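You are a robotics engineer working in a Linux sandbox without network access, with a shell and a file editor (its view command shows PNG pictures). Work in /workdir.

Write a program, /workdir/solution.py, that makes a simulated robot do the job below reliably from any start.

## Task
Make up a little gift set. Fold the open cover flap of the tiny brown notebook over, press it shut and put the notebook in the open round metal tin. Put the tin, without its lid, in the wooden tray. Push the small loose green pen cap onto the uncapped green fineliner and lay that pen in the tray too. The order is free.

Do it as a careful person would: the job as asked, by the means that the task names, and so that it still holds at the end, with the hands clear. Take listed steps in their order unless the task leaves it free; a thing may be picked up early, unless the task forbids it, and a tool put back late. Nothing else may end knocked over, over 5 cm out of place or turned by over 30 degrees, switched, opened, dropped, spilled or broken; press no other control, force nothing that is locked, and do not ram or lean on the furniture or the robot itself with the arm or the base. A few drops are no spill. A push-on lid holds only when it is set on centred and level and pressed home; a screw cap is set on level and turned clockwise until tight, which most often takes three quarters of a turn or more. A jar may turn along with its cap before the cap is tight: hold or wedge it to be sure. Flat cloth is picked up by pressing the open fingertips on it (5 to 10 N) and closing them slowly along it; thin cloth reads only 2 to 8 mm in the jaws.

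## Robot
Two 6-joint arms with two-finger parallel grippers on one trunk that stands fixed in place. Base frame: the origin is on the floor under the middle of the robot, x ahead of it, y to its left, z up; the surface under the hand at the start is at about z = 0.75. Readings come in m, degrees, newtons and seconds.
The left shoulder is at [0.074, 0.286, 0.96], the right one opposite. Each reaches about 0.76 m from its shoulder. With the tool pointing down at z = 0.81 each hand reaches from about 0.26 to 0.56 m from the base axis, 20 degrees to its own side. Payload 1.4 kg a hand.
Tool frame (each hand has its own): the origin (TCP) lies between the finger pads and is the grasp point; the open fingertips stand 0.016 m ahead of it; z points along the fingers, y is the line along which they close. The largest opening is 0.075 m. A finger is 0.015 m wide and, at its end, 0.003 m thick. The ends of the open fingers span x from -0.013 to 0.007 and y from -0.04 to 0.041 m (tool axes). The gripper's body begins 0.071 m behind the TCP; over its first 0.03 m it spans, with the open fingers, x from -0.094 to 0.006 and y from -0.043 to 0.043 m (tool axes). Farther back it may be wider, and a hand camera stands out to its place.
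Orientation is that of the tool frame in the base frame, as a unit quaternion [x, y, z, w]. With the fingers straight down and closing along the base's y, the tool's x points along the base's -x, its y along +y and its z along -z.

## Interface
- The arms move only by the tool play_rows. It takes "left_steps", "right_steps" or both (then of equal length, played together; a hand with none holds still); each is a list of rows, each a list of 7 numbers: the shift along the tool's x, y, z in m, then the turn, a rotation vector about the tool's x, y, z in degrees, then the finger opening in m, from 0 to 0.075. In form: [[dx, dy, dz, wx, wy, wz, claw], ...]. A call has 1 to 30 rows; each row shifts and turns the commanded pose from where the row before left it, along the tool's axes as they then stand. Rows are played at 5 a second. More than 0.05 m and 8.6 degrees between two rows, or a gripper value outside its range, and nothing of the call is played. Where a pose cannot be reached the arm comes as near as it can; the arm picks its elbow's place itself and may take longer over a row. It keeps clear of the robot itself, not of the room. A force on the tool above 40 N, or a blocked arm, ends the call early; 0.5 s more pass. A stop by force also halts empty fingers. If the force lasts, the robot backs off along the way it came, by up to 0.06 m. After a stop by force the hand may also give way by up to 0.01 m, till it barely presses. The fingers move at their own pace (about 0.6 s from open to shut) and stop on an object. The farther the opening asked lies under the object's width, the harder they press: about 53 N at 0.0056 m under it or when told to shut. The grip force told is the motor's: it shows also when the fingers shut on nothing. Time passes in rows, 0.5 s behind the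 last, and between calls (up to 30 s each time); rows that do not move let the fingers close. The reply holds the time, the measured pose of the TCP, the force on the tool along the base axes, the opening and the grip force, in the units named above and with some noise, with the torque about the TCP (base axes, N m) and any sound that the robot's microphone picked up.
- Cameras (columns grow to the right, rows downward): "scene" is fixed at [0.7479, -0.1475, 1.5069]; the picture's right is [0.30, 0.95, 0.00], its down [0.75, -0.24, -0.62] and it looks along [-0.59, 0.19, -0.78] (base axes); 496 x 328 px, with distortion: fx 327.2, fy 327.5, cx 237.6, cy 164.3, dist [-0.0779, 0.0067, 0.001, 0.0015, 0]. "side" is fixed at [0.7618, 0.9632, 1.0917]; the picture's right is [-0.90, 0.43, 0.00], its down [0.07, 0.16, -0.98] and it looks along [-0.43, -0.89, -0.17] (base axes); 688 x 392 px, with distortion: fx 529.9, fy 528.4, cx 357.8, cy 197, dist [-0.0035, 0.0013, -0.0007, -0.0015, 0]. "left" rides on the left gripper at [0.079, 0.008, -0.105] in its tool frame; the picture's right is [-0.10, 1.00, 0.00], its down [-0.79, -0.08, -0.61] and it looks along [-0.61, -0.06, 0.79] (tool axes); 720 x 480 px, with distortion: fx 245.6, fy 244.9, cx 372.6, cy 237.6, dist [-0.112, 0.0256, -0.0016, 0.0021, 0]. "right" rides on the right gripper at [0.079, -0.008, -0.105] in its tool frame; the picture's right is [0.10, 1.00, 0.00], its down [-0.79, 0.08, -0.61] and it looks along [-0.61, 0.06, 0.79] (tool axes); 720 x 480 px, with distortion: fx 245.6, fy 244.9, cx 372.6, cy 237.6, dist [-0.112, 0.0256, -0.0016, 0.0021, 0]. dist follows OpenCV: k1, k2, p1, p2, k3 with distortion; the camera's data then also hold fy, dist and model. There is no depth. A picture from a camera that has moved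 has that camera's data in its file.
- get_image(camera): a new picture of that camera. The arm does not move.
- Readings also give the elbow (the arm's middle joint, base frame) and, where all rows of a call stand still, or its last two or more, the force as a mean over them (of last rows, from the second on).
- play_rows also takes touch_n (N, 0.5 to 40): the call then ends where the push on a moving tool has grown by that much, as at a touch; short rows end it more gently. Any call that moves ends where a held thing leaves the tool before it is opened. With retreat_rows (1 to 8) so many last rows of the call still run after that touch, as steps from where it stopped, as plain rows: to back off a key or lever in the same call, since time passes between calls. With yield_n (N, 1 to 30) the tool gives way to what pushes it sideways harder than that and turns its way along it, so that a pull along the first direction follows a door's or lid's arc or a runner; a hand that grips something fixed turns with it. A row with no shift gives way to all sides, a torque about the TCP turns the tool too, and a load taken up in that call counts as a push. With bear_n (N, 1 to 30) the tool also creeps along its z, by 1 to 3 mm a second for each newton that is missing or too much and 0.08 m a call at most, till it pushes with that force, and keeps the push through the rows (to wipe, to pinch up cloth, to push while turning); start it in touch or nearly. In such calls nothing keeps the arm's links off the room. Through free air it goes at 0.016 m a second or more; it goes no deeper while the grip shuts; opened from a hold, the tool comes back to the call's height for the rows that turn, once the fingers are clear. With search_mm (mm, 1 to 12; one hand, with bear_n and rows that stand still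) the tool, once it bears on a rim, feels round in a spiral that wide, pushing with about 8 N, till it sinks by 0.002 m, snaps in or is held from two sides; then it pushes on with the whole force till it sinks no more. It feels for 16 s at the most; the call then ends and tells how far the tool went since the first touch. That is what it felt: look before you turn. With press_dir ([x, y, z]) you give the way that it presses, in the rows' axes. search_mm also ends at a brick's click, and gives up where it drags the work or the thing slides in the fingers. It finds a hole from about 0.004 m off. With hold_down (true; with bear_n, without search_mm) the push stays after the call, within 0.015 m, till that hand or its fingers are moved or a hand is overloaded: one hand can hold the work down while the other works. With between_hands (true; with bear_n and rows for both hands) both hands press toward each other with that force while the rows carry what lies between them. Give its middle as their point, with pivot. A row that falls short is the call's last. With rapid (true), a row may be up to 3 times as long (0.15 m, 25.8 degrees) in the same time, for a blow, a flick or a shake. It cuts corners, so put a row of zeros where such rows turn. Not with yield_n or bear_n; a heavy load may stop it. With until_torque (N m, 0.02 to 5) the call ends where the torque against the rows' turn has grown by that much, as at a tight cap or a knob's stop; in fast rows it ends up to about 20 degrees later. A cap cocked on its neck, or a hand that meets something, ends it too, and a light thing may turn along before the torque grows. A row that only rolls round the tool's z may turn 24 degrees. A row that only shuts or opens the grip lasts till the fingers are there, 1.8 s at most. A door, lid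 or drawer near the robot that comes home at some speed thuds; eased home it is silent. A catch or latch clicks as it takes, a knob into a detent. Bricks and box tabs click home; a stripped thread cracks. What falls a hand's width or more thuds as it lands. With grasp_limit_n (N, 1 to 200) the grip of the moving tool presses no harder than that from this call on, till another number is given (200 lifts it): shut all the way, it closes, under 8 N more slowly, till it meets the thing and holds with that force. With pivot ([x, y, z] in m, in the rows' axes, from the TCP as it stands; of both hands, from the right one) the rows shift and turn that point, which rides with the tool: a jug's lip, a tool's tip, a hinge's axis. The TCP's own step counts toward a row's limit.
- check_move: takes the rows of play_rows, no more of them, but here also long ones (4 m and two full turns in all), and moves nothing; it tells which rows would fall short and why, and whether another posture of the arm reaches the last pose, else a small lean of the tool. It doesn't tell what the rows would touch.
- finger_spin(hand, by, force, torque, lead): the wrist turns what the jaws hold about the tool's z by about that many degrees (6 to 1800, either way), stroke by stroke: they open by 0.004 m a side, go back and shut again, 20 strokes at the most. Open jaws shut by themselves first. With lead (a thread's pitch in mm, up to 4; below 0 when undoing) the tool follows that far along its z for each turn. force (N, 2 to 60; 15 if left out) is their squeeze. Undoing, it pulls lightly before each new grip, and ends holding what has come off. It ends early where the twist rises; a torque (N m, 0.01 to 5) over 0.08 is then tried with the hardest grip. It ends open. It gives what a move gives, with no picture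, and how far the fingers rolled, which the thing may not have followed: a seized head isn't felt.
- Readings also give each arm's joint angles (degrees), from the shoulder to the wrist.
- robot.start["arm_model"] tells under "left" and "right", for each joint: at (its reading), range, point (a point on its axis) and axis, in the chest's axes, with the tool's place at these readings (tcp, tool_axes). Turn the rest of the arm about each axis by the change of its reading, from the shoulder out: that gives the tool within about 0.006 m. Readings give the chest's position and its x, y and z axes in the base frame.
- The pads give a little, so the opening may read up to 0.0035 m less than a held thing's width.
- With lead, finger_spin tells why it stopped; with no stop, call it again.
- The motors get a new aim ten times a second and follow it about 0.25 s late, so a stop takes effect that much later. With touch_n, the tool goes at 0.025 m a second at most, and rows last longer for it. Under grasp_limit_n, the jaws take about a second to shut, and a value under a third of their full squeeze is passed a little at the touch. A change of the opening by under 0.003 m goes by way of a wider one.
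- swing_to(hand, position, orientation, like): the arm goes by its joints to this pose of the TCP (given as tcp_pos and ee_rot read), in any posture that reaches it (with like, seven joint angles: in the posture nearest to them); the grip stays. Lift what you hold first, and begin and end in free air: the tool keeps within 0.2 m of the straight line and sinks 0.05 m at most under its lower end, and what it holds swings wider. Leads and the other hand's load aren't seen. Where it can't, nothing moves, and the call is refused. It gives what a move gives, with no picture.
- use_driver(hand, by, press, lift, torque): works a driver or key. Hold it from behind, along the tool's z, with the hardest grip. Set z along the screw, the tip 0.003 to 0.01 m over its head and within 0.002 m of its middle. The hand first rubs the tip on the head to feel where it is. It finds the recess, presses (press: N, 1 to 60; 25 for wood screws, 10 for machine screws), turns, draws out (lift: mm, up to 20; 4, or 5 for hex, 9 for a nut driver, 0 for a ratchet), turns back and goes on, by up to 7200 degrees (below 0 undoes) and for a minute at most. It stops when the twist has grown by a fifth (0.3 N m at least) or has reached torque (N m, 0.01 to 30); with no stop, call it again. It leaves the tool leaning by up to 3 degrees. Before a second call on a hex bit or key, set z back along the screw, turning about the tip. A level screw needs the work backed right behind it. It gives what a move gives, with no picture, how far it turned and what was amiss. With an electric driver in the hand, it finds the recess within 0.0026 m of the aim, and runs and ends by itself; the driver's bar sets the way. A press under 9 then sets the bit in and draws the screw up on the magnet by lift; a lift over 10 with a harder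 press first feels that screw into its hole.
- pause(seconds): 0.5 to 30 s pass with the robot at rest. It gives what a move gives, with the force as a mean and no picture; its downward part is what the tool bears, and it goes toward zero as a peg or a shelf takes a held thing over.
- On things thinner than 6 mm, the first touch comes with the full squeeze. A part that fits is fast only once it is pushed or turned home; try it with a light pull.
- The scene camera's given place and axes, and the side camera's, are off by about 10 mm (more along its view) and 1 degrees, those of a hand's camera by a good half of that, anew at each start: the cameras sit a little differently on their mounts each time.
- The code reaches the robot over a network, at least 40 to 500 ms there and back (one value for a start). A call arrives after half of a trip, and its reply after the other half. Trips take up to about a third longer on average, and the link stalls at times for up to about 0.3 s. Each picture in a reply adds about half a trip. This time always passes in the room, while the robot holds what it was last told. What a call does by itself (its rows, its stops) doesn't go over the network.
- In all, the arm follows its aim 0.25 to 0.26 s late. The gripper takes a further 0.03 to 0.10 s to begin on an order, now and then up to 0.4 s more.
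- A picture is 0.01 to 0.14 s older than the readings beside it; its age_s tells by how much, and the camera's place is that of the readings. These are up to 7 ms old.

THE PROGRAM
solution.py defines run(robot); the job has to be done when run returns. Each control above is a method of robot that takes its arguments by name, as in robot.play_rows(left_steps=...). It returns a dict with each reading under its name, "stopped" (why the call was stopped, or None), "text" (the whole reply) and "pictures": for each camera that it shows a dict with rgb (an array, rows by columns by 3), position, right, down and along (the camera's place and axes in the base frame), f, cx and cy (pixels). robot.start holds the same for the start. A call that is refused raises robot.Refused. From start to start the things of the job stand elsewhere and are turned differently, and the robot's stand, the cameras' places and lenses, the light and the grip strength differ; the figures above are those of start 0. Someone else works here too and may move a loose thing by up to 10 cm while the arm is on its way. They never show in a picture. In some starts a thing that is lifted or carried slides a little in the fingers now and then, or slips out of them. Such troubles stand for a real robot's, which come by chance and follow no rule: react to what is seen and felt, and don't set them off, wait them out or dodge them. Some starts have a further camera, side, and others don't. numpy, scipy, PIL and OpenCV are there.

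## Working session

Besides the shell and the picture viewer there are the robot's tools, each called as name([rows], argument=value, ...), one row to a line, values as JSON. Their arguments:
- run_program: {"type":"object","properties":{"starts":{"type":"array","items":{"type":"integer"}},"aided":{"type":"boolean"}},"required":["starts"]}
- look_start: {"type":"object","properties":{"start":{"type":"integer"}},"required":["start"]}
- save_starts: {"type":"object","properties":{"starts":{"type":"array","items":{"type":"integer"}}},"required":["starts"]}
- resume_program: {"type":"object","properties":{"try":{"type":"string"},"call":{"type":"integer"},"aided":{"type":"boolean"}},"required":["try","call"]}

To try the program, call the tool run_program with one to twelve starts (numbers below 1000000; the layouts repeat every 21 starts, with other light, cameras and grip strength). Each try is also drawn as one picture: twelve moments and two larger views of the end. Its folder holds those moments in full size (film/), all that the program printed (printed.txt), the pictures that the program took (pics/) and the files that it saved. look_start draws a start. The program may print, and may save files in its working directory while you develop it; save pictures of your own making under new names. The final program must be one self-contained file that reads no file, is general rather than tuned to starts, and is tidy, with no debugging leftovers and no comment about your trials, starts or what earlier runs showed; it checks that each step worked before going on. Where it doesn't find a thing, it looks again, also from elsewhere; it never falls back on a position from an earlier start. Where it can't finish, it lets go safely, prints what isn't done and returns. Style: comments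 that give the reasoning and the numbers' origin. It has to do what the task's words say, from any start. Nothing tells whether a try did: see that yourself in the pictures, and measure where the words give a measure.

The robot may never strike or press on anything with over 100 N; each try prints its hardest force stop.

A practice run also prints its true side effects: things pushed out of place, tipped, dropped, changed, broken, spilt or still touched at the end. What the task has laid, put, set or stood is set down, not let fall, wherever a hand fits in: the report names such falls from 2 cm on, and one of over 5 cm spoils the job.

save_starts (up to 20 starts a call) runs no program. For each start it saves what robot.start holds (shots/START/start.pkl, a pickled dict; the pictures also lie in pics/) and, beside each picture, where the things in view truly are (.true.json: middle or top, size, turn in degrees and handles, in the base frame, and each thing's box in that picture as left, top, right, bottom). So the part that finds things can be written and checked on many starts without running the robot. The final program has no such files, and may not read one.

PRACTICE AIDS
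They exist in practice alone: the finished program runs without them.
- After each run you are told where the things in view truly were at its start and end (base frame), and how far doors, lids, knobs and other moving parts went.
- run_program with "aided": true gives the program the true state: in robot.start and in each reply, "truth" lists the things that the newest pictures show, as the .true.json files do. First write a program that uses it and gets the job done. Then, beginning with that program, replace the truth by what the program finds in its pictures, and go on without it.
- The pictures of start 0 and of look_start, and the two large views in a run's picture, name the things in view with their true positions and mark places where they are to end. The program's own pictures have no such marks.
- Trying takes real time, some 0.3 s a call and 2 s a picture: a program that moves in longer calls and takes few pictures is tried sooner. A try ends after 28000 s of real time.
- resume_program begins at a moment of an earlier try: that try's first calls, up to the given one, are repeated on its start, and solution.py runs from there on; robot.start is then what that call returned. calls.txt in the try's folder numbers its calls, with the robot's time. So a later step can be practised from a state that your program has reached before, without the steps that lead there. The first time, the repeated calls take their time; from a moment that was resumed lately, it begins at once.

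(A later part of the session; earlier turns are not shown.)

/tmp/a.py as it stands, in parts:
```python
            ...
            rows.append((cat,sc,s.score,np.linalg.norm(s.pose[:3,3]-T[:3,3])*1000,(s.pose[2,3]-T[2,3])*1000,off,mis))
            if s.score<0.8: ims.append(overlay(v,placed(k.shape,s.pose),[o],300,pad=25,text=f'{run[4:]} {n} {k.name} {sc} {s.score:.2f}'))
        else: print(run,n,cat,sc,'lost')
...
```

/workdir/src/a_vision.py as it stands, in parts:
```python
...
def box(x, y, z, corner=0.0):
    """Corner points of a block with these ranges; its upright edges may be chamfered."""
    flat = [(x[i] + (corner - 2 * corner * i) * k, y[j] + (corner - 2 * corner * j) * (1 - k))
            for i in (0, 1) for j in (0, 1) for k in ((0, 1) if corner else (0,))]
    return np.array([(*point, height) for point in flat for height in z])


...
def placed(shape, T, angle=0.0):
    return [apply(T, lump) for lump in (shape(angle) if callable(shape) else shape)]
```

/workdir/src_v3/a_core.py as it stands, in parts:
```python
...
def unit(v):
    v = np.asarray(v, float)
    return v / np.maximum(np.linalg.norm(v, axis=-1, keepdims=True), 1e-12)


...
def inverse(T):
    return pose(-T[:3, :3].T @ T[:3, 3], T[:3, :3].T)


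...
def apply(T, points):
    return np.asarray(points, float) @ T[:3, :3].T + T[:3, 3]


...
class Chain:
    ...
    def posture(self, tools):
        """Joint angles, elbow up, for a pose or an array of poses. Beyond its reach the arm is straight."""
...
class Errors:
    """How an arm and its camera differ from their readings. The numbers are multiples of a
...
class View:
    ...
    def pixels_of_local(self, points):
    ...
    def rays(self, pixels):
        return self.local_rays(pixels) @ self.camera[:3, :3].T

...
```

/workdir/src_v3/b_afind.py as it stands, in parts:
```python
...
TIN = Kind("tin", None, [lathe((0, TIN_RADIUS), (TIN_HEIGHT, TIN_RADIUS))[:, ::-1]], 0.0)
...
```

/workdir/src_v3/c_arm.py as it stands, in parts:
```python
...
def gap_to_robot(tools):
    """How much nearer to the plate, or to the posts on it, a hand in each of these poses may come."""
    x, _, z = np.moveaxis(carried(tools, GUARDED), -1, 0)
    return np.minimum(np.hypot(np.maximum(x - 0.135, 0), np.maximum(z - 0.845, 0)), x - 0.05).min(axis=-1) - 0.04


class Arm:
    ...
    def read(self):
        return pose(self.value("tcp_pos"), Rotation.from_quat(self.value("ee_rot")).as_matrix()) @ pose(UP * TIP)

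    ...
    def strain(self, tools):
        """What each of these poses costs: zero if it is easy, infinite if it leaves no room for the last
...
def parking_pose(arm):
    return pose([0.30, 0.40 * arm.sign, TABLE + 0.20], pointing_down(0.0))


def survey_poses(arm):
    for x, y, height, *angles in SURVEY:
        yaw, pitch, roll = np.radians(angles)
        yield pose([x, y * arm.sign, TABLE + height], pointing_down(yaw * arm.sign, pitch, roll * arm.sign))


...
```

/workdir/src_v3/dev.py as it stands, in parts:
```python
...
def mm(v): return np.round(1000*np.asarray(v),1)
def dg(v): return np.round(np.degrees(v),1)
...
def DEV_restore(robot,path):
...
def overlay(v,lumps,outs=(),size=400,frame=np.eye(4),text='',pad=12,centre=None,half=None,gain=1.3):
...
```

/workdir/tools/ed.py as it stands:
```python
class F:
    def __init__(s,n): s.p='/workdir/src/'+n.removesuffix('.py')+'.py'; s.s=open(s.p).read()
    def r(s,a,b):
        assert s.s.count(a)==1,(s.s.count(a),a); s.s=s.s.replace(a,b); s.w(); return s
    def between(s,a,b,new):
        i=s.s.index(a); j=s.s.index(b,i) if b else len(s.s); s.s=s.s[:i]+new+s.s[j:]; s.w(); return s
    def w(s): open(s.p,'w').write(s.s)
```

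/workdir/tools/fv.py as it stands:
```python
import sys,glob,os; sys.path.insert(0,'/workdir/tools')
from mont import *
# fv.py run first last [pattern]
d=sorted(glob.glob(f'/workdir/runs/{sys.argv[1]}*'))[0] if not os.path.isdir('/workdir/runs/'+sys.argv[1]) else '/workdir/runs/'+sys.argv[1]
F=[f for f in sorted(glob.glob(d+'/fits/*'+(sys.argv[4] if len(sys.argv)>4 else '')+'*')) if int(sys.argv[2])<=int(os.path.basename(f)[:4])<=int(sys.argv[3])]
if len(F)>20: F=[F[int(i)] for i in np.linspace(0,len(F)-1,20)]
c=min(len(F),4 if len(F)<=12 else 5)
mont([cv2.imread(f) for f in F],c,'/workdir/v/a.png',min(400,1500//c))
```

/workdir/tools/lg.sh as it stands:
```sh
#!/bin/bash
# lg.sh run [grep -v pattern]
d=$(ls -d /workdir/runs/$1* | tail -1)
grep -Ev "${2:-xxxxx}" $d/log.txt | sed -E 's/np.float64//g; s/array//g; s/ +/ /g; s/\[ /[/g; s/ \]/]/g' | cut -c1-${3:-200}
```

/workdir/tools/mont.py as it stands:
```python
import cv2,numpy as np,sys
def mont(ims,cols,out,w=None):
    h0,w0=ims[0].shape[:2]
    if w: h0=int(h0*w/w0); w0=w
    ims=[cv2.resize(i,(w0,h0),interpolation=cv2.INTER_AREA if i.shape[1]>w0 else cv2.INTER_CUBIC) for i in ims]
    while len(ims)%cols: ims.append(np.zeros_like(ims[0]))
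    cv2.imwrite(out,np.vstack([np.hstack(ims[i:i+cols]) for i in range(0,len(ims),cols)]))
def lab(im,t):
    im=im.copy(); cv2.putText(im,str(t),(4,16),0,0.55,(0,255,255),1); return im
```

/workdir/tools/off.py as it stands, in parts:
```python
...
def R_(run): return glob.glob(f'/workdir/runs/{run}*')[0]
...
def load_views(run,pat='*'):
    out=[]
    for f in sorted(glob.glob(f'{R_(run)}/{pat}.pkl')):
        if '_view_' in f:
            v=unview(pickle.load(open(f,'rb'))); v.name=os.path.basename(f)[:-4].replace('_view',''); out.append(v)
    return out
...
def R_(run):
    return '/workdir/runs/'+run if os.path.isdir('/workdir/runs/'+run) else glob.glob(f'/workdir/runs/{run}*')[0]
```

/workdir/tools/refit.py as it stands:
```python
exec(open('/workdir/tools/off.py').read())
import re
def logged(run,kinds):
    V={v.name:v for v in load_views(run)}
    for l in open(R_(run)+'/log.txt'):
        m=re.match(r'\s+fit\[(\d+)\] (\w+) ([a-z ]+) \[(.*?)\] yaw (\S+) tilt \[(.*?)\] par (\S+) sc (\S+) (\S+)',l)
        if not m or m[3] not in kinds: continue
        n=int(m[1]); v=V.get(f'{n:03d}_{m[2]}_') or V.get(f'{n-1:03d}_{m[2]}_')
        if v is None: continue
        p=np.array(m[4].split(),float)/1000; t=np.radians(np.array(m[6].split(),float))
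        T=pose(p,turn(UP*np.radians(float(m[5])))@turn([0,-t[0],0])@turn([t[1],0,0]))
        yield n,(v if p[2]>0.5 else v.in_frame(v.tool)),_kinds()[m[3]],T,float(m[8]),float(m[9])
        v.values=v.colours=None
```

View /workdir/v/a.png

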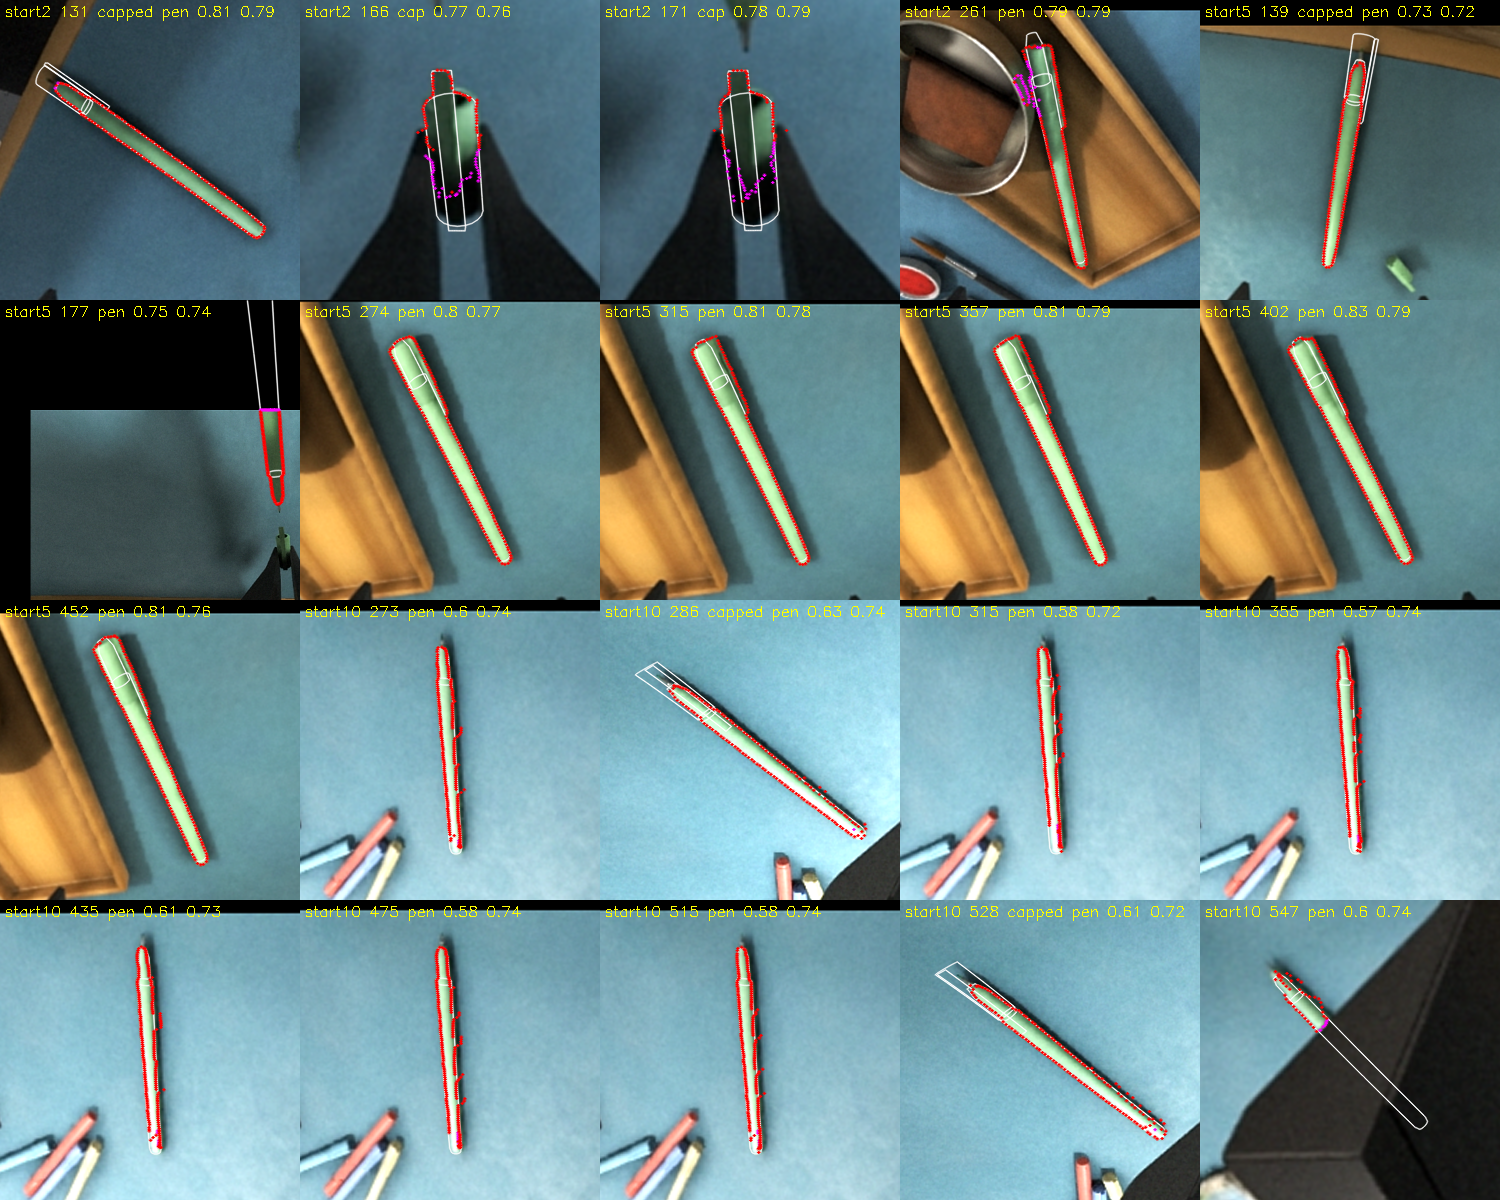

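```bash
cd /workdir && cat > /tmp/e.py <<'E'
exec(open('/workdir/tools/ed.py').read())
f=F('a_vision')
f.between('''        burnt = np.moveaxis(values > ceiling''','''        self.mat = (blue''','''        # The pen reads 0.71, 1, 0.79. Its gloss is paler, and under the lamp green is the first to burn out.
        burnt = np.moveaxis(values > ceiling, -1, 0)
        full = green * (1 + 0.08 * (green > 1.35) + 0.1 * (burnt[1] & ~burnt[0] & ~burnt[2]))
        self.green = (full > 1.08 * np.maximum(red, blue) + 0.025) & (full ** 2 > 1.4 * red * blue)
''')
f.between('''    for lump in lumps:
        corners = cv2.convexHull((16''','''    return drawn[200''','''    for lump in lumps:
        corners = contour(apply(inverse(view.camera), lump))
        edges = np.linspace(corners, np.roll(corners, -1, axis=0), 8, endpoint=False, axis=1)     # the lens bends them
        cv2.fillPoly(drawn, [(16 * (view.pixels_of_local(np.vstack(edges)) + 200)).astype(np.int32)], 1, shift=4)
''')
f.r('''def silhouette(view, lumps):''','''def contour(points):
    """The corners of a convex lump's outline as it is seen from the origin, in order."""
    middle = unit(unit(points).mean(axis=0))
    across = unit(np.cross(middle, points[0]))
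    flat = points @ np.transpose([across, np.cross(middle, across)]) / np.maximum(points @ middle, 1e-3)[:, None]
    return points[cv2.convexHull(flat.astype(np.float32), returnPoints=False)[:, 0]]


def silhouette(view, lumps):''')
f.r('''        middle = unit(self.rays.mean(axis=0))
        across = unit(np.cross(middle, view.camera[:3, 0]))
        self.axes = np.array([across, np.cross(middle, across), middle])
''','')
f.between('''            points = lump - self.origin''','''            outside = np.minimum(outside''','''            corners = contour(lump - self.origin)
            normals = unit(np.cross(np.roll(corners, -1, axis=0), corners))
''')
f.r('''        corners = contour(apply(inverse(view.camera), lump))
''','''        corners = contour(apply(inverse(view.camera), lump))
        if corners[:, 2].max() < 0:
            continue
''')
f=F('a_core')
f.r('''        xy = points[..., :2] / np.maximum(points[..., 2:], 1e-3)
        x, y = np.moveaxis(np.clip(xy, -4, 4), -1, 0)
''','''        x, y, z = np.moveaxis(points, -1, 0)
        x, y = (x, y) / np.maximum(z, np.hypot(x, y) / 4 + 1e-9)     # what lies behind the camera goes far outside
''')
E
python /tmp/e.py && sed -i 's/if s.score<0.8:/if s.score<0.8 and not (run=="027_start10" and n>300):/; s/else: print(run,n,cat,sc,.lost.)/elif n<300: print(run,n,cat,sc,"lost")/' /tmp/a.py && time python /tmp/a.py
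```

```text
cap 30 mean [ 0.89  0.9   0.4   0.17 -0.7   0.29] min [0.79 0.83] maxmove 1.1
cap held 28 mean [0.86 0.87 0.91 0.59 0.2  0.38] min [0.6  0.74] maxmove 6.3
capped pen 80 mean [ 0.86  0.91  1.59  0.4  -0.84  0.32] min [0.56 0.7 ] maxmove 6.6
capped pen hand 33 mean [ 0.9   0.93  2.42 -0.44  0.05  0.41] min [0.74 0.87] maxmove 8.2
pen 259 mean [ 0.71  0.83  2.12 -1.22 -0.57  0.45] min [0.55 0.7 ] maxmove 7.0
pen hand 23 mean [ 0.92  0.92  0.42 -0.21  0.25  0.3 ] min [0.85 0.85] maxmove 1.0
pen held 28 mean [ 0.86  0.89  0.42 -0.11  1.21  0.33] min [0.73 0.8 ] maxmove 0.9
19
real	0m30.326s
user	0m28.195s
sys	0m1.440s
```

View /workdir/v/a.png

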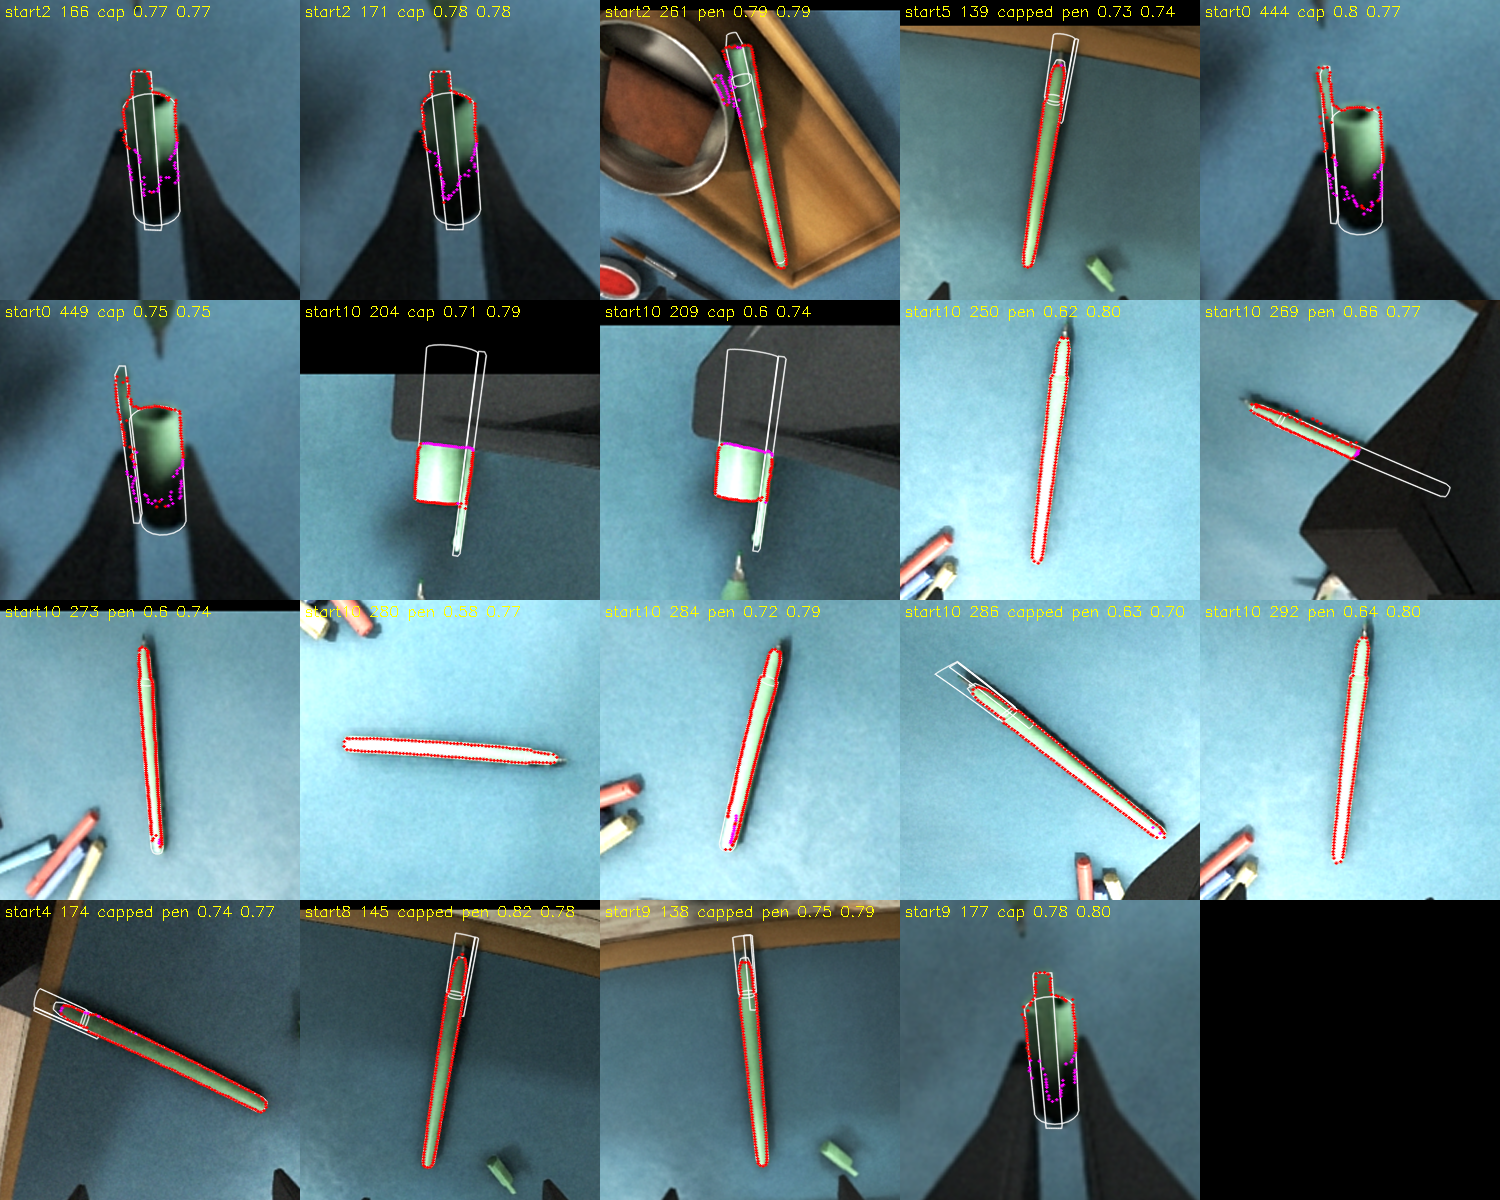

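```bash
cd /workdir && tools/lg.sh 027_start8 'lower|nudge|call [0-9]+ |slide|push' 190 | grep -E 'notebook|TROUBLE|way|down' | cut -c1-190 | head -44; python tools/fv.py 027_start8 80 400 shut_note
```

```text
{'open notebook': ([367.2, -44.9, 764.4]), 'tin': ([462.9, -4.6, 763.5]), 'tray': ([522.8, 212.4, 759.]), 'pen': ([271.5, 185.4, 754.6]), 'cap': ([340.9, 244.4, 755.7])}
 fit[45] right open notebook [367.4 -33.8 750.9] yaw -0.6 tilt [0. 0.] par 2292.1 sc 0.93 0.98
 fit[45] right shut notebook [373.4 -58.8 748.1] yaw -0.6 tilt [0. 0.] par -5.3 sc 0.67 0.97
 spot[45] open notebook [367.3 -44.8 765.4] yaw -0.6 sc 0.93 0.98 moved [0. 0.1 0.9]
 fit[47] right open notebook [373. -28. 744.9] yaw -0.8 tilt [0. 0.] par 2372.7 sc 0.91 0.98
 spot[47] open notebook [372.8 -39. 759.4] yaw -0.8 sc 0.91 0.98 moved [5.5 5.8 -5.1]
 fit[64] right shut notebook [366.7 -26.3 754.2] yaw 0.9 tilt [0. 0.] par 1.8 sc 0.97 0.96
 fit[64] right open notebook [367.7 -25.5 757.6] yaw 0.4 tilt [0. 0.] par 1551.6 sc 0.92 0.97
 spot[64] shut notebook [366.7 -26.3 757.6] yaw 0.9 sc 0.97 0.96 moved [-6.3 1.7 4.2]
 TRUE notebook [371 -29 753] y-89.0 t0 f0.75 cover -0.0 charm 0.0
 fit[66] right shut notebook [367.3 -26.7 752.7] yaw 0.6 tilt [0. 0.] par 0.4 sc 0.98 0.43
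 spot[66] shut notebook NOT SEEN
 fit[68] right shut notebook [367.5 -26.1 753.4] yaw 0.9 tilt [0. 0.] par 1.0 sc 0.96 0.96
 spot[68] shut notebook [367.5 -26.1 756.8] yaw 0.9 sc 0.96 0.96 moved [0.8 0.2 3.4]
 inside shut notebook 90.2
take shut notebook right cost 3.11 at [-2.1 0. 0.] pitch -0.0
 fit[70] right shut notebook [365.8 -26.7 754.2] yaw 0.8 tilt [0. 0.] par 1.6 sc 0.97 0.96
 spot[70] shut notebook [365.8 -26.7 757.6] yaw 0.8 sc 0.97 0.96 moved [-1.7 -0.6 4.2]
 fit[72] right shut notebook [365.5 -26.6 754.5] yaw 0.7 tilt [0. 0.] par 1.8 sc 0.97 0.95
 spot[72] shut notebook [365.5 -26.6 757.9] yaw 0.7 sc 0.97 0.95 moved [-0.3 0.1 4.5]
 TRUE notebook [371 -29 794] y-89.0 t0 f0.792 cover -0.0 charm -70.0
 fit[82] right shut notebook [-0.9 -0.2 -2.2] yaw -179.8 tilt [1.2 0.] par 2.1 sc 0.96 0.96
put shut notebook cost 5.64 [461.8 -8.2 754.] 120.0 roll 0.0
 TRUE notebook [463 -4 792] y30.0 t1 f0.789 cover -0.0 charm -70.0
 fit[84] right shut notebook [-0.9 -0. -2.5] yaw 180.0 tilt [1.4 -0.] par 0.8 sc 0.98 0.96
[88 182.5] way right p [464.7 -6.9 773.7] err [0. -1. 0.3] [-0.2 -0.1 -0.] lag [2.7 1.4 7.9] F [1.3 0.2 1.2] w 36.3 9.9
[89 184.0] way right p [462.8 -13.8 768.7] err [-1.1 1.1 -2.7] [0.1 0.3 -0.] lag [-2. 0.1 -7.1] F [4.1 3.5 -1.2] w 36.3 10.8
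[90 185.8] way right p [464.6 -16.2 763.5] err [0.7 -0.6 0.] [0.1 0.1 0.1] lag [1.6 0.5 4.3] F [-6. -5. 1.3] w 36.3 10.2
[96 192.0] down right p [465. -14.5 758.7] err [1.1 1.2 7.3] [0. -0.2 0.] lag [6. 4.1 16.8] F [-0.9 -1.2 4.] w 36.3 10.8
 TRUE notebook [466 -12 760] y31.0 t2 f0.757 cover 7.9 charm -43.0
 fit[101] right shut notebook [462.4 -12.6 757.2] yaw 121.1 tilt [0. 0.] par 3.2 sc 0.91 0.96
 spot[101] shut notebook [462.4 -12.6 760.6] yaw 121.1 sc 0.91 0.96 moved [-2.1 1.2 3.2]
 inside shut notebook -1.9
 TRUE notebook [464 -14 759] y31.0 t5 f0.754 cover 6.5 charm -50.8 tin [465 -9 764] y113.0 t0 f0.75
[129 241.8] way left p [500.2 203.4 772.7] err [-2.5 0.7 0.] [0.2 0.4 -0.3] lag [1.1 -0.4 6.7] F [-0.7 0.4 1.2] w 3.3 52.6
[130 244.0] way left p [509.5 191.3 770.3] err [-3.9 3.6 -2.4] [0.2 0.6 0.2] lag [-3.2 3.1 1.5] F [-9. 3.4 0.6] w 3.3 52.8
[138 252.2] down left p [514.7 187.1 766.9] err [2.1 -1.8 1.2] [-0.1 -0.6 -0.2] lag [10.4 0.9 17.2] F [-3.2 1.1 5.8] w 3.3 53.0
[173 292.8] down left p [299.3 121.1 752.7] err [-1.5 1.4 1.8] [0.4 0.4 -0.] lag [-2.2 4.1 9.9] F [-0.6 1.6 6.5] w 8.4 52.9
[275 438.2] down right p [378.6 -77.3 751.7] err [-0.4 1.1 1.6] [0.3 0.3 0.] lag [2.5 2.2 9.4] F [0. 0.3 4.7] w 8.4 52.9
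[313 502.2] down left p [520.6 230.5 756.5] err [-0.2 0.8 3.6] [-0.2 0.1 0.2] lag [1.9 2.8 10.4] F [4.2 -0.5 3.2] w 8.1 53.0
 fit[320] left open notebook [532. 134.9 759.8] yaw -156.5 tilt [0. 0.] par 2338.0 sc 0.69 0.86
 fit[320] left shut notebook [527.1 146.8 763.7] yaw -176.8 tilt [0. 0.] par 5.8 sc 0.84 0.97
 spot[320] shut notebook [527.1 146.8 767.1] yaw -176.8 sc 0.84 0.97 moved [-5.2 -4.8 5.7]
 fit[320] left shut notebook [519.2 145.1 767.] yaw 175.2 tilt [0. 0.] par 10.6 sc 0.75 0.91
```

View /workdir/v/a.png

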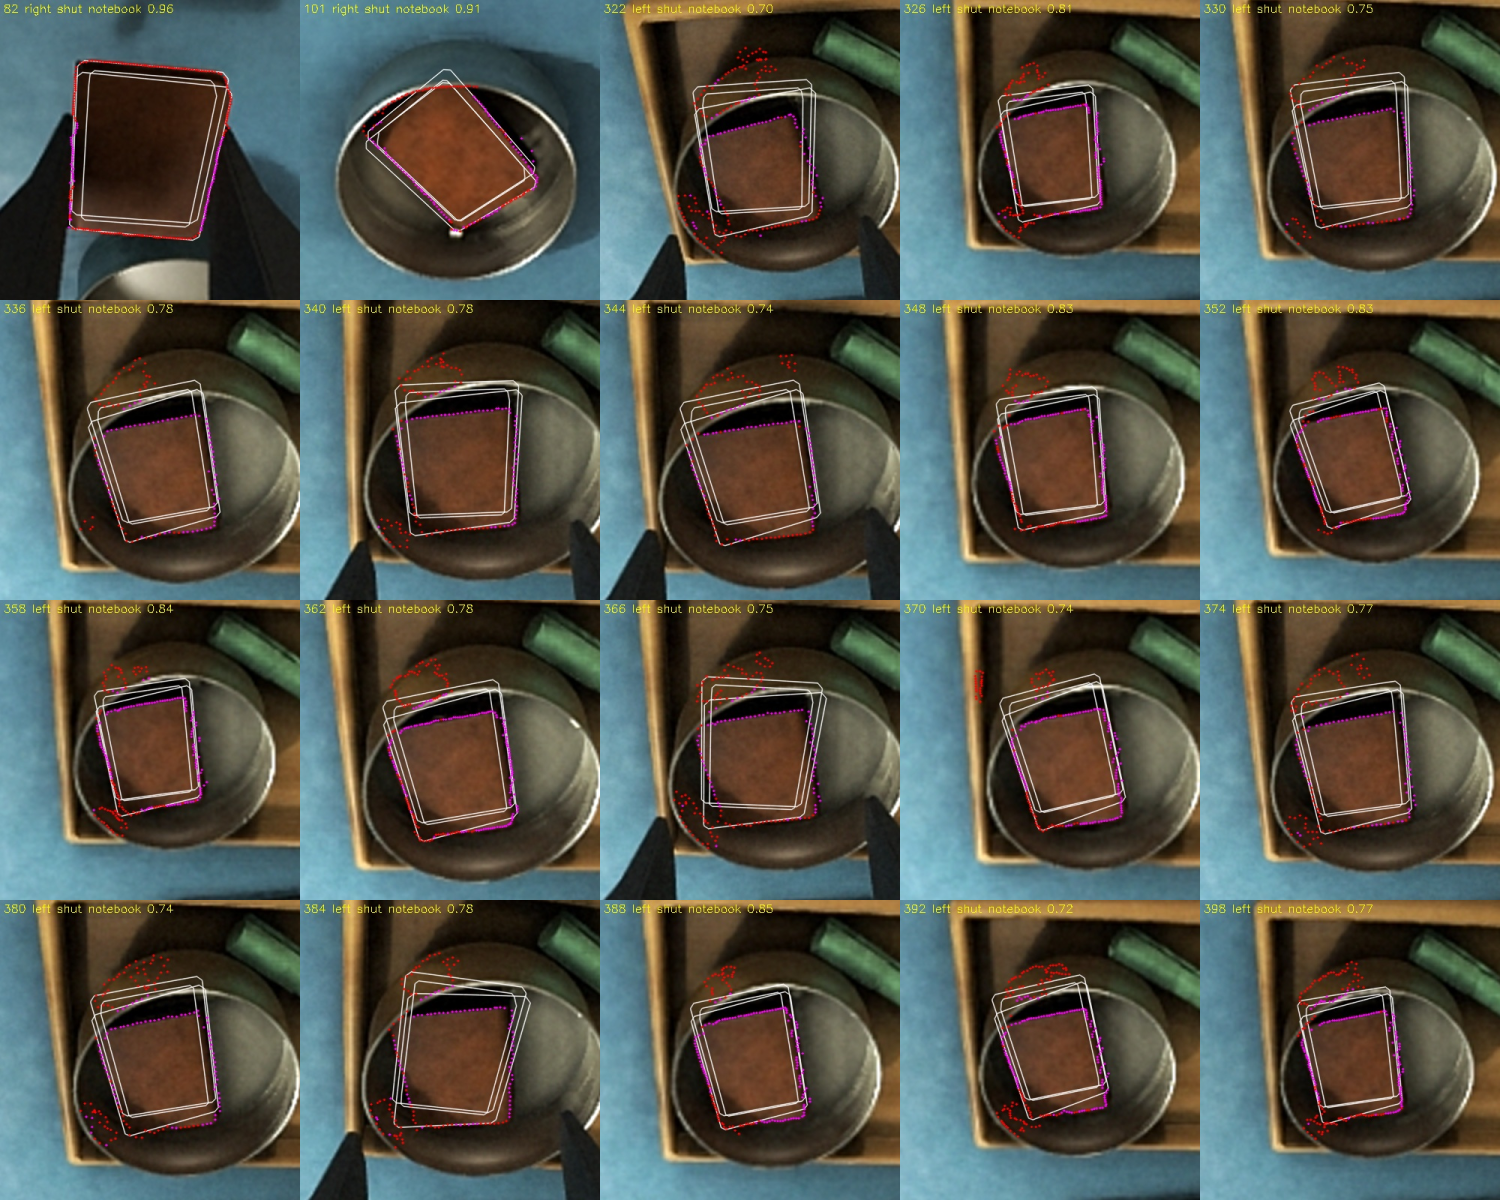

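```bash
cd /workdir && tools/lg.sh 027_start0 'lower|nudge|call [0-9]+ |slide|push|fit' 170 | sed -n 4,36p; cat > /tmp/a.py <<'E'
exec(open('/workdir/tools/off.py').read())
run='027_start0'
ck=sorted(glob.glob(R_(run)+'/ck_trouble*'),key=lambda s:int(s.split('trouble')[1][:-4]))[0]; n=int(ck.split('trouble')[1][:-4])
rig,desk=DEV_restore(None,ck)
V=[v for v in load_views(run,'0[4-9]*') if int(v.name[:3])<=n][-4:]
ims=[]
for v in V:
    ims.append(overlay(v,placed(TIN.shape,desk.poses[TIN])+[box((0.1,0.135),(-0.2,0.2),[0.845])],size=700,centre=(360,240),half=330,text=f'{v.name} cam {mm(v.camera[:3,3])}'))
mont(ims,2,'/workdir/v/a.png')
E
python /tmp/a.py
```

```text
{'open notebook': ([317.6, -143.1, 764.4]), 'tin': ([211.6, -82.3, 763.5]), 'tray': ([480.8, 80.1, 759.]), 'pen': ([217.3, 84.8, 754.6]), 'cap': ([284.9, 146.3, 755.7])}
 spot[45] open notebook [319.2 -142.1 764.2] yaw 1.8 sc 0.95 0.97 moved [1.6 1. -0.2]
fold right [0.8 0. 0.2 3. inf inf inf inf inf inf inf inf inf inf]
 spot[47] open notebook [319.5 -139.5 762.8] yaw 1.0 sc 0.93 0.96 moved [0.3 2.6 -1.7]
pressed 2.7
 spot[66] shut notebook [318.8 -125.7 755.7] yaw 0.7 sc 0.95 0.99 moved [-0.5 2.8 2.3]
 TRUE notebook [321 -132 753] y-90.0 t0 f0.75 cover -0.0 charm 0.0
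 spot[66] tin NOT SEEN
 spot[68] tin [213.1 -79.9 764.9] yaw 0.0 sc 0.84 1.00 moved [1.5 2.4 1.4]
 spot[70] shut notebook [318.6 -126.5 755.1] yaw 0.7 sc 0.96 0.99 moved [-0.2 -0.7 1.7]
 inside shut notebook 110.0
detour shut notebook 12.089101991134989 11.18162150067141
take shut notebook right cost 12.09 at [-4.8 0. 0.] pitch -10.0
 spot[72] shut notebook [318.5 -126.3 755.1] yaw 0.6 sc 0.95 0.99 moved [-0.1 0.2 1.7]
 spot[74] shut notebook [317.9 -126.1 755.9] yaw 0.6 sc 0.97 0.95 moved [-0.6 0.2 2.5]
[82 155.2] gripped right p [313.5 -126.1 753.9] err [0.4 -0. 3.9] [-0.1 0.2 0.1] lag [1.8 2. 9.4] F [-1.5 -0.9 5.] w 36.9 10.2
 TRUE notebook [321 -130 794] y-91.0 t0 f0.791 cover -0.0 charm -70.0
 slid [0.3 0. 0.3] [-0.2 1.9 1.] 0.96
put shut notebook cost 12.4 [210.9 -77.2 754.] -15.0 roll 0.0
 TRUE notebook [215 -80 794] y-106.0 t2 f0.791 cover 0.0 charm -70.0
 slid [-0.3 0.1 0.1] [-0.1 4.3 0.1] 0.88
 spot[86] tin NOT SEEN
TROUBLE the tin is not where it was
put shut notebook cost 0.89 [300. -80. 750.] 90.0 roll 0.0
 TRUE notebook [302 -80 794] y-1.0 t6 f0.789 cover -0.0 charm -70.0
 slid [-0. 0.1 0.6] [0.1 -2.7 0.] 0.96
[99 174.0] down right p [299.6 -83.8 754.6] err [-0.7 0.3 3.9] [-0.3 0. 0.1] lag [0.4 -0.9 10.2] F [-0.5 -0.6 5.1] w 36.9 10.0
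 TRUE notebook [302 -83 753] y0.0 t1 f0.75 cover -0.0 charm -14.3
 spot[104] shut notebook [298.7 -81.1 757.4] yaw 90.8 sc 0.97 0.97 moved [-0.5 -1.4 4.]
 spot[104] tin [212. -81.6 766.7] yaw 0.0 sc 0.68 1.00 moved [-1.1 -1.7 3.2]
 spot[104] shut notebook [298.7 -81.1 757.4] yaw 90.8 sc 0.97 0.97 moved [-0. 0. 4.]
 inside shut notebook 72.6
detour shut notebook 11.089712336113617 11.106643551441719
```

View /workdir/v/a.png

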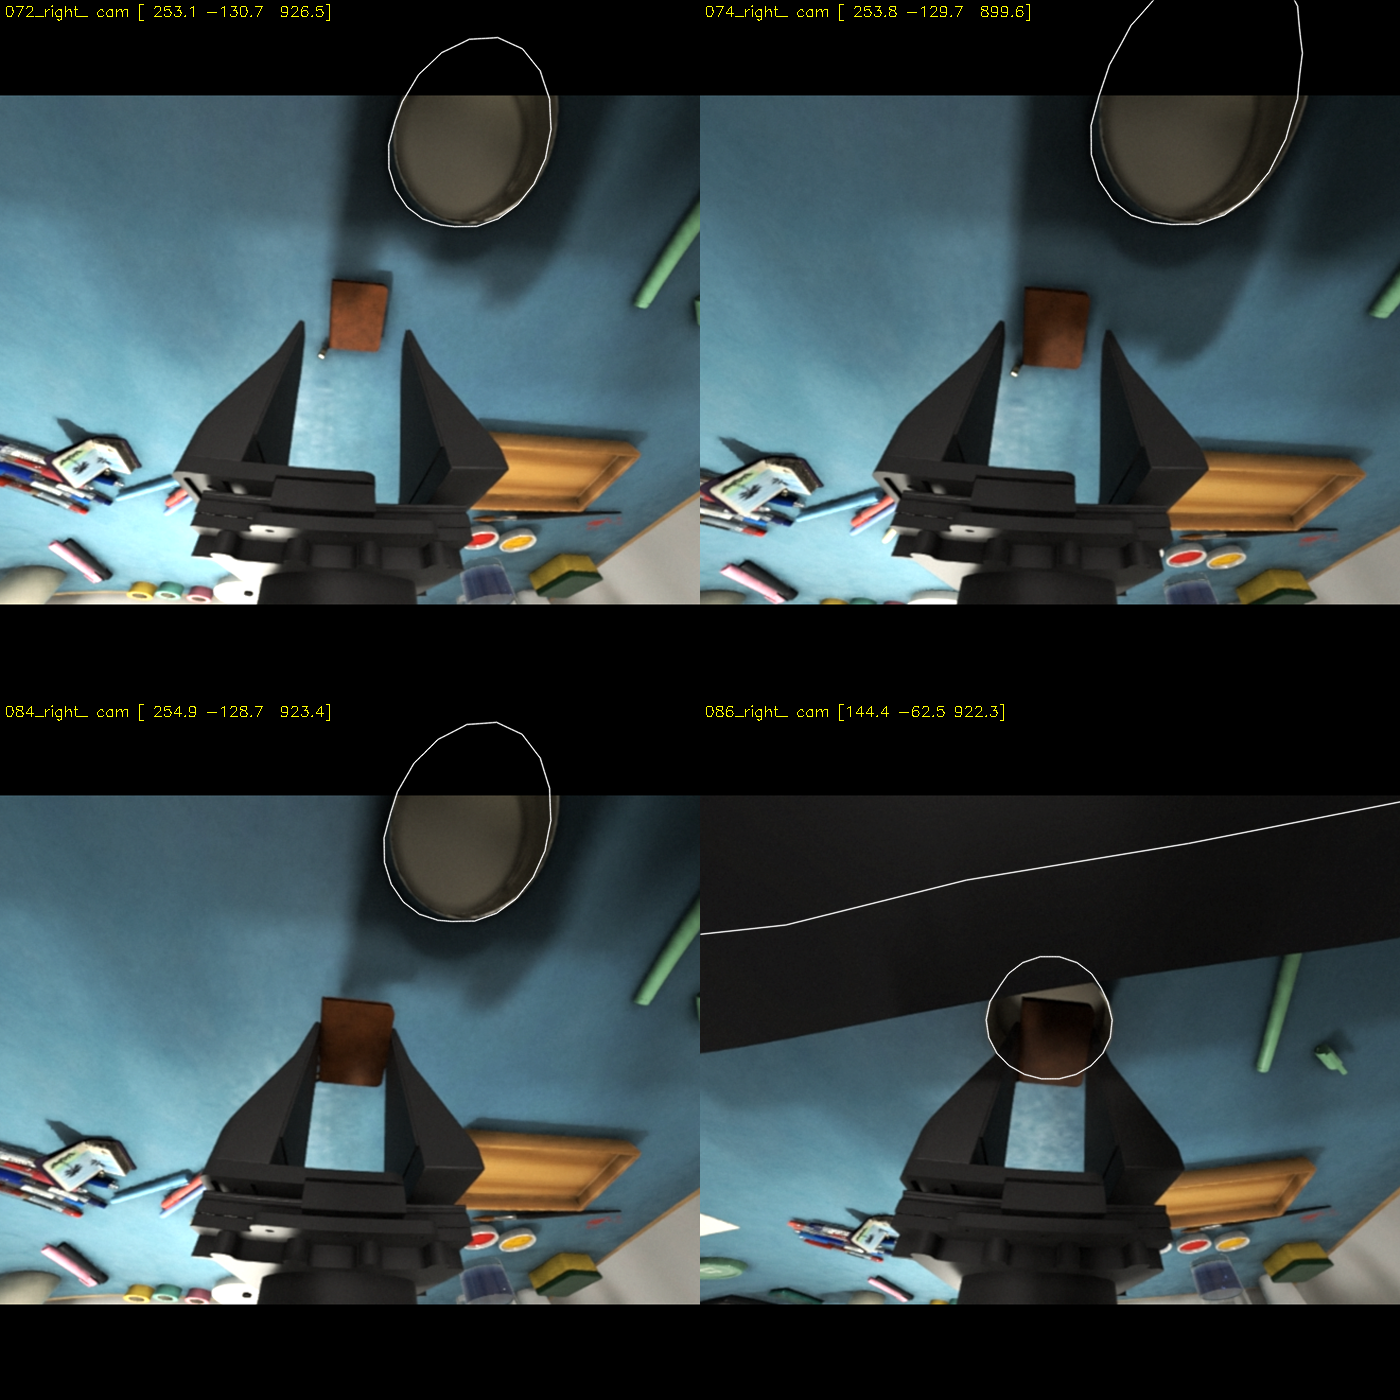

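```bash
cd /workdir && cat tools/lay.py; cat > /tmp/a.py <<'E'
exec(open('/workdir/tools/off.py').read())
rig,desk=DEV_restore(None,R_('027_start0')+'/ck_calib.pkl')
a=rig.left; a.errors=Errors(); print(dg(a.chain.limits.T))
for T in [parking_pose(a),*survey_poses(a)]: print(dg(a.chain.posture(T)),a.strain(T[None]).round(1),mm(gap_to_robot(T)))
E
python /tmp/a.py; tail -5 runs/027_start6/calls.txt | cut -c1-400; grep -n "call" runs/027_start6/log.txt | head -3 | cut -c1-600
```

```text
import pickle,json,glob,sys,numpy as np
def things(s):
    th={}
    for f in glob.glob(f'/workdir/shots/{s}/pics/*.true.json'):
        for t in json.load(open(f))['things']:
            th[(t['name'],tuple(t['centre']))]=t
    return list(th.values())
def layout(s):
    T=things(s)+(things(s+21) if s+21<=40 else [])
    def g(n,f=lambda t:True):
        c=[t for t in T if t['name']==n and f(t)]
        return max(c,key=lambda t:t['centre'][1]) if c else None
    return dict(book=g('tiny notebook'),tin=g('round tin'),tray=g('wooden display tray'),pen=g('fineliner pen',lambda t:t['size'][2]==0.141),cap=g('pen cap',lambda t:abs(t['yaw']+123)>0.5 and t['size'][0]==0.011))
if __name__=='__main__':
    for s in range(21):
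        L=layout(s)
        print(s,*[f"{k} {t['centre'][0]:.3f},{t['centre'][1]:.3f}"+(f" y{t.get('yaw',0):.0f}" if k in('tray','book') else '') if t else k+' -' for k,t in L.items()])
[[-148.  -88.    2.  -88.    2. -118.]
 [ 173.  118.  175.   88.  178.  118.]]
[-19.4   6.4 101.1  72.6  90.  -19.4] [0.6] 120.0
[ 5.4 16.  89.5 74.5 90.  15.4] [0.9] 181.4
[  1.2  41.4  68.3  67.3  66.9 -30.7] [0.1] 259.5
[ 25.8  22.   84.9  62.8  96.1 -59.8] [0.] 244.7
[ 41.2   3.9 131.1  19.4  97.8 -33.8] [0.] 99.9
[37.  37.5 66.8 82.6 83.5 11.3] [2.7] 164.3
[19.  29.2 99.4 33.7 79.4 46.6] [0.] 187.1
[ 29.   49.1  47.2  64.2 100.5  27.2] [0.4] 256.7
[39.2 75.7 13.7 90.5 90.  -5.8] [inf] 254.2
[ 49.8  43.2  61.1  66.   78.5 -49.3] [0.1] 158.4
[38.3 29.9 75.5 52.  83.7 56.1] [0.] 192.9
14 30.8 s play_rows
15 31.2 s get_image
16 34.7 s play_rows
17 35.1 s get_image
18 36.5 s play_rows
1:   call 18 play_rows t 36.5 {'stopped': 'stopped in row 2 (left hand): the force on the tool passed its limit at 40 N (the readings are from after the stop); the commanded pose is now the measured one', 'stops so far': '1, the hardest at 40 N', 'stopped in row 2 (left hand)': 'the force on the tool passed its limit at 40 N (the readings are from after the stop); the commanded pose is now the measured one'}
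2:Traceback (most recent call last):
```

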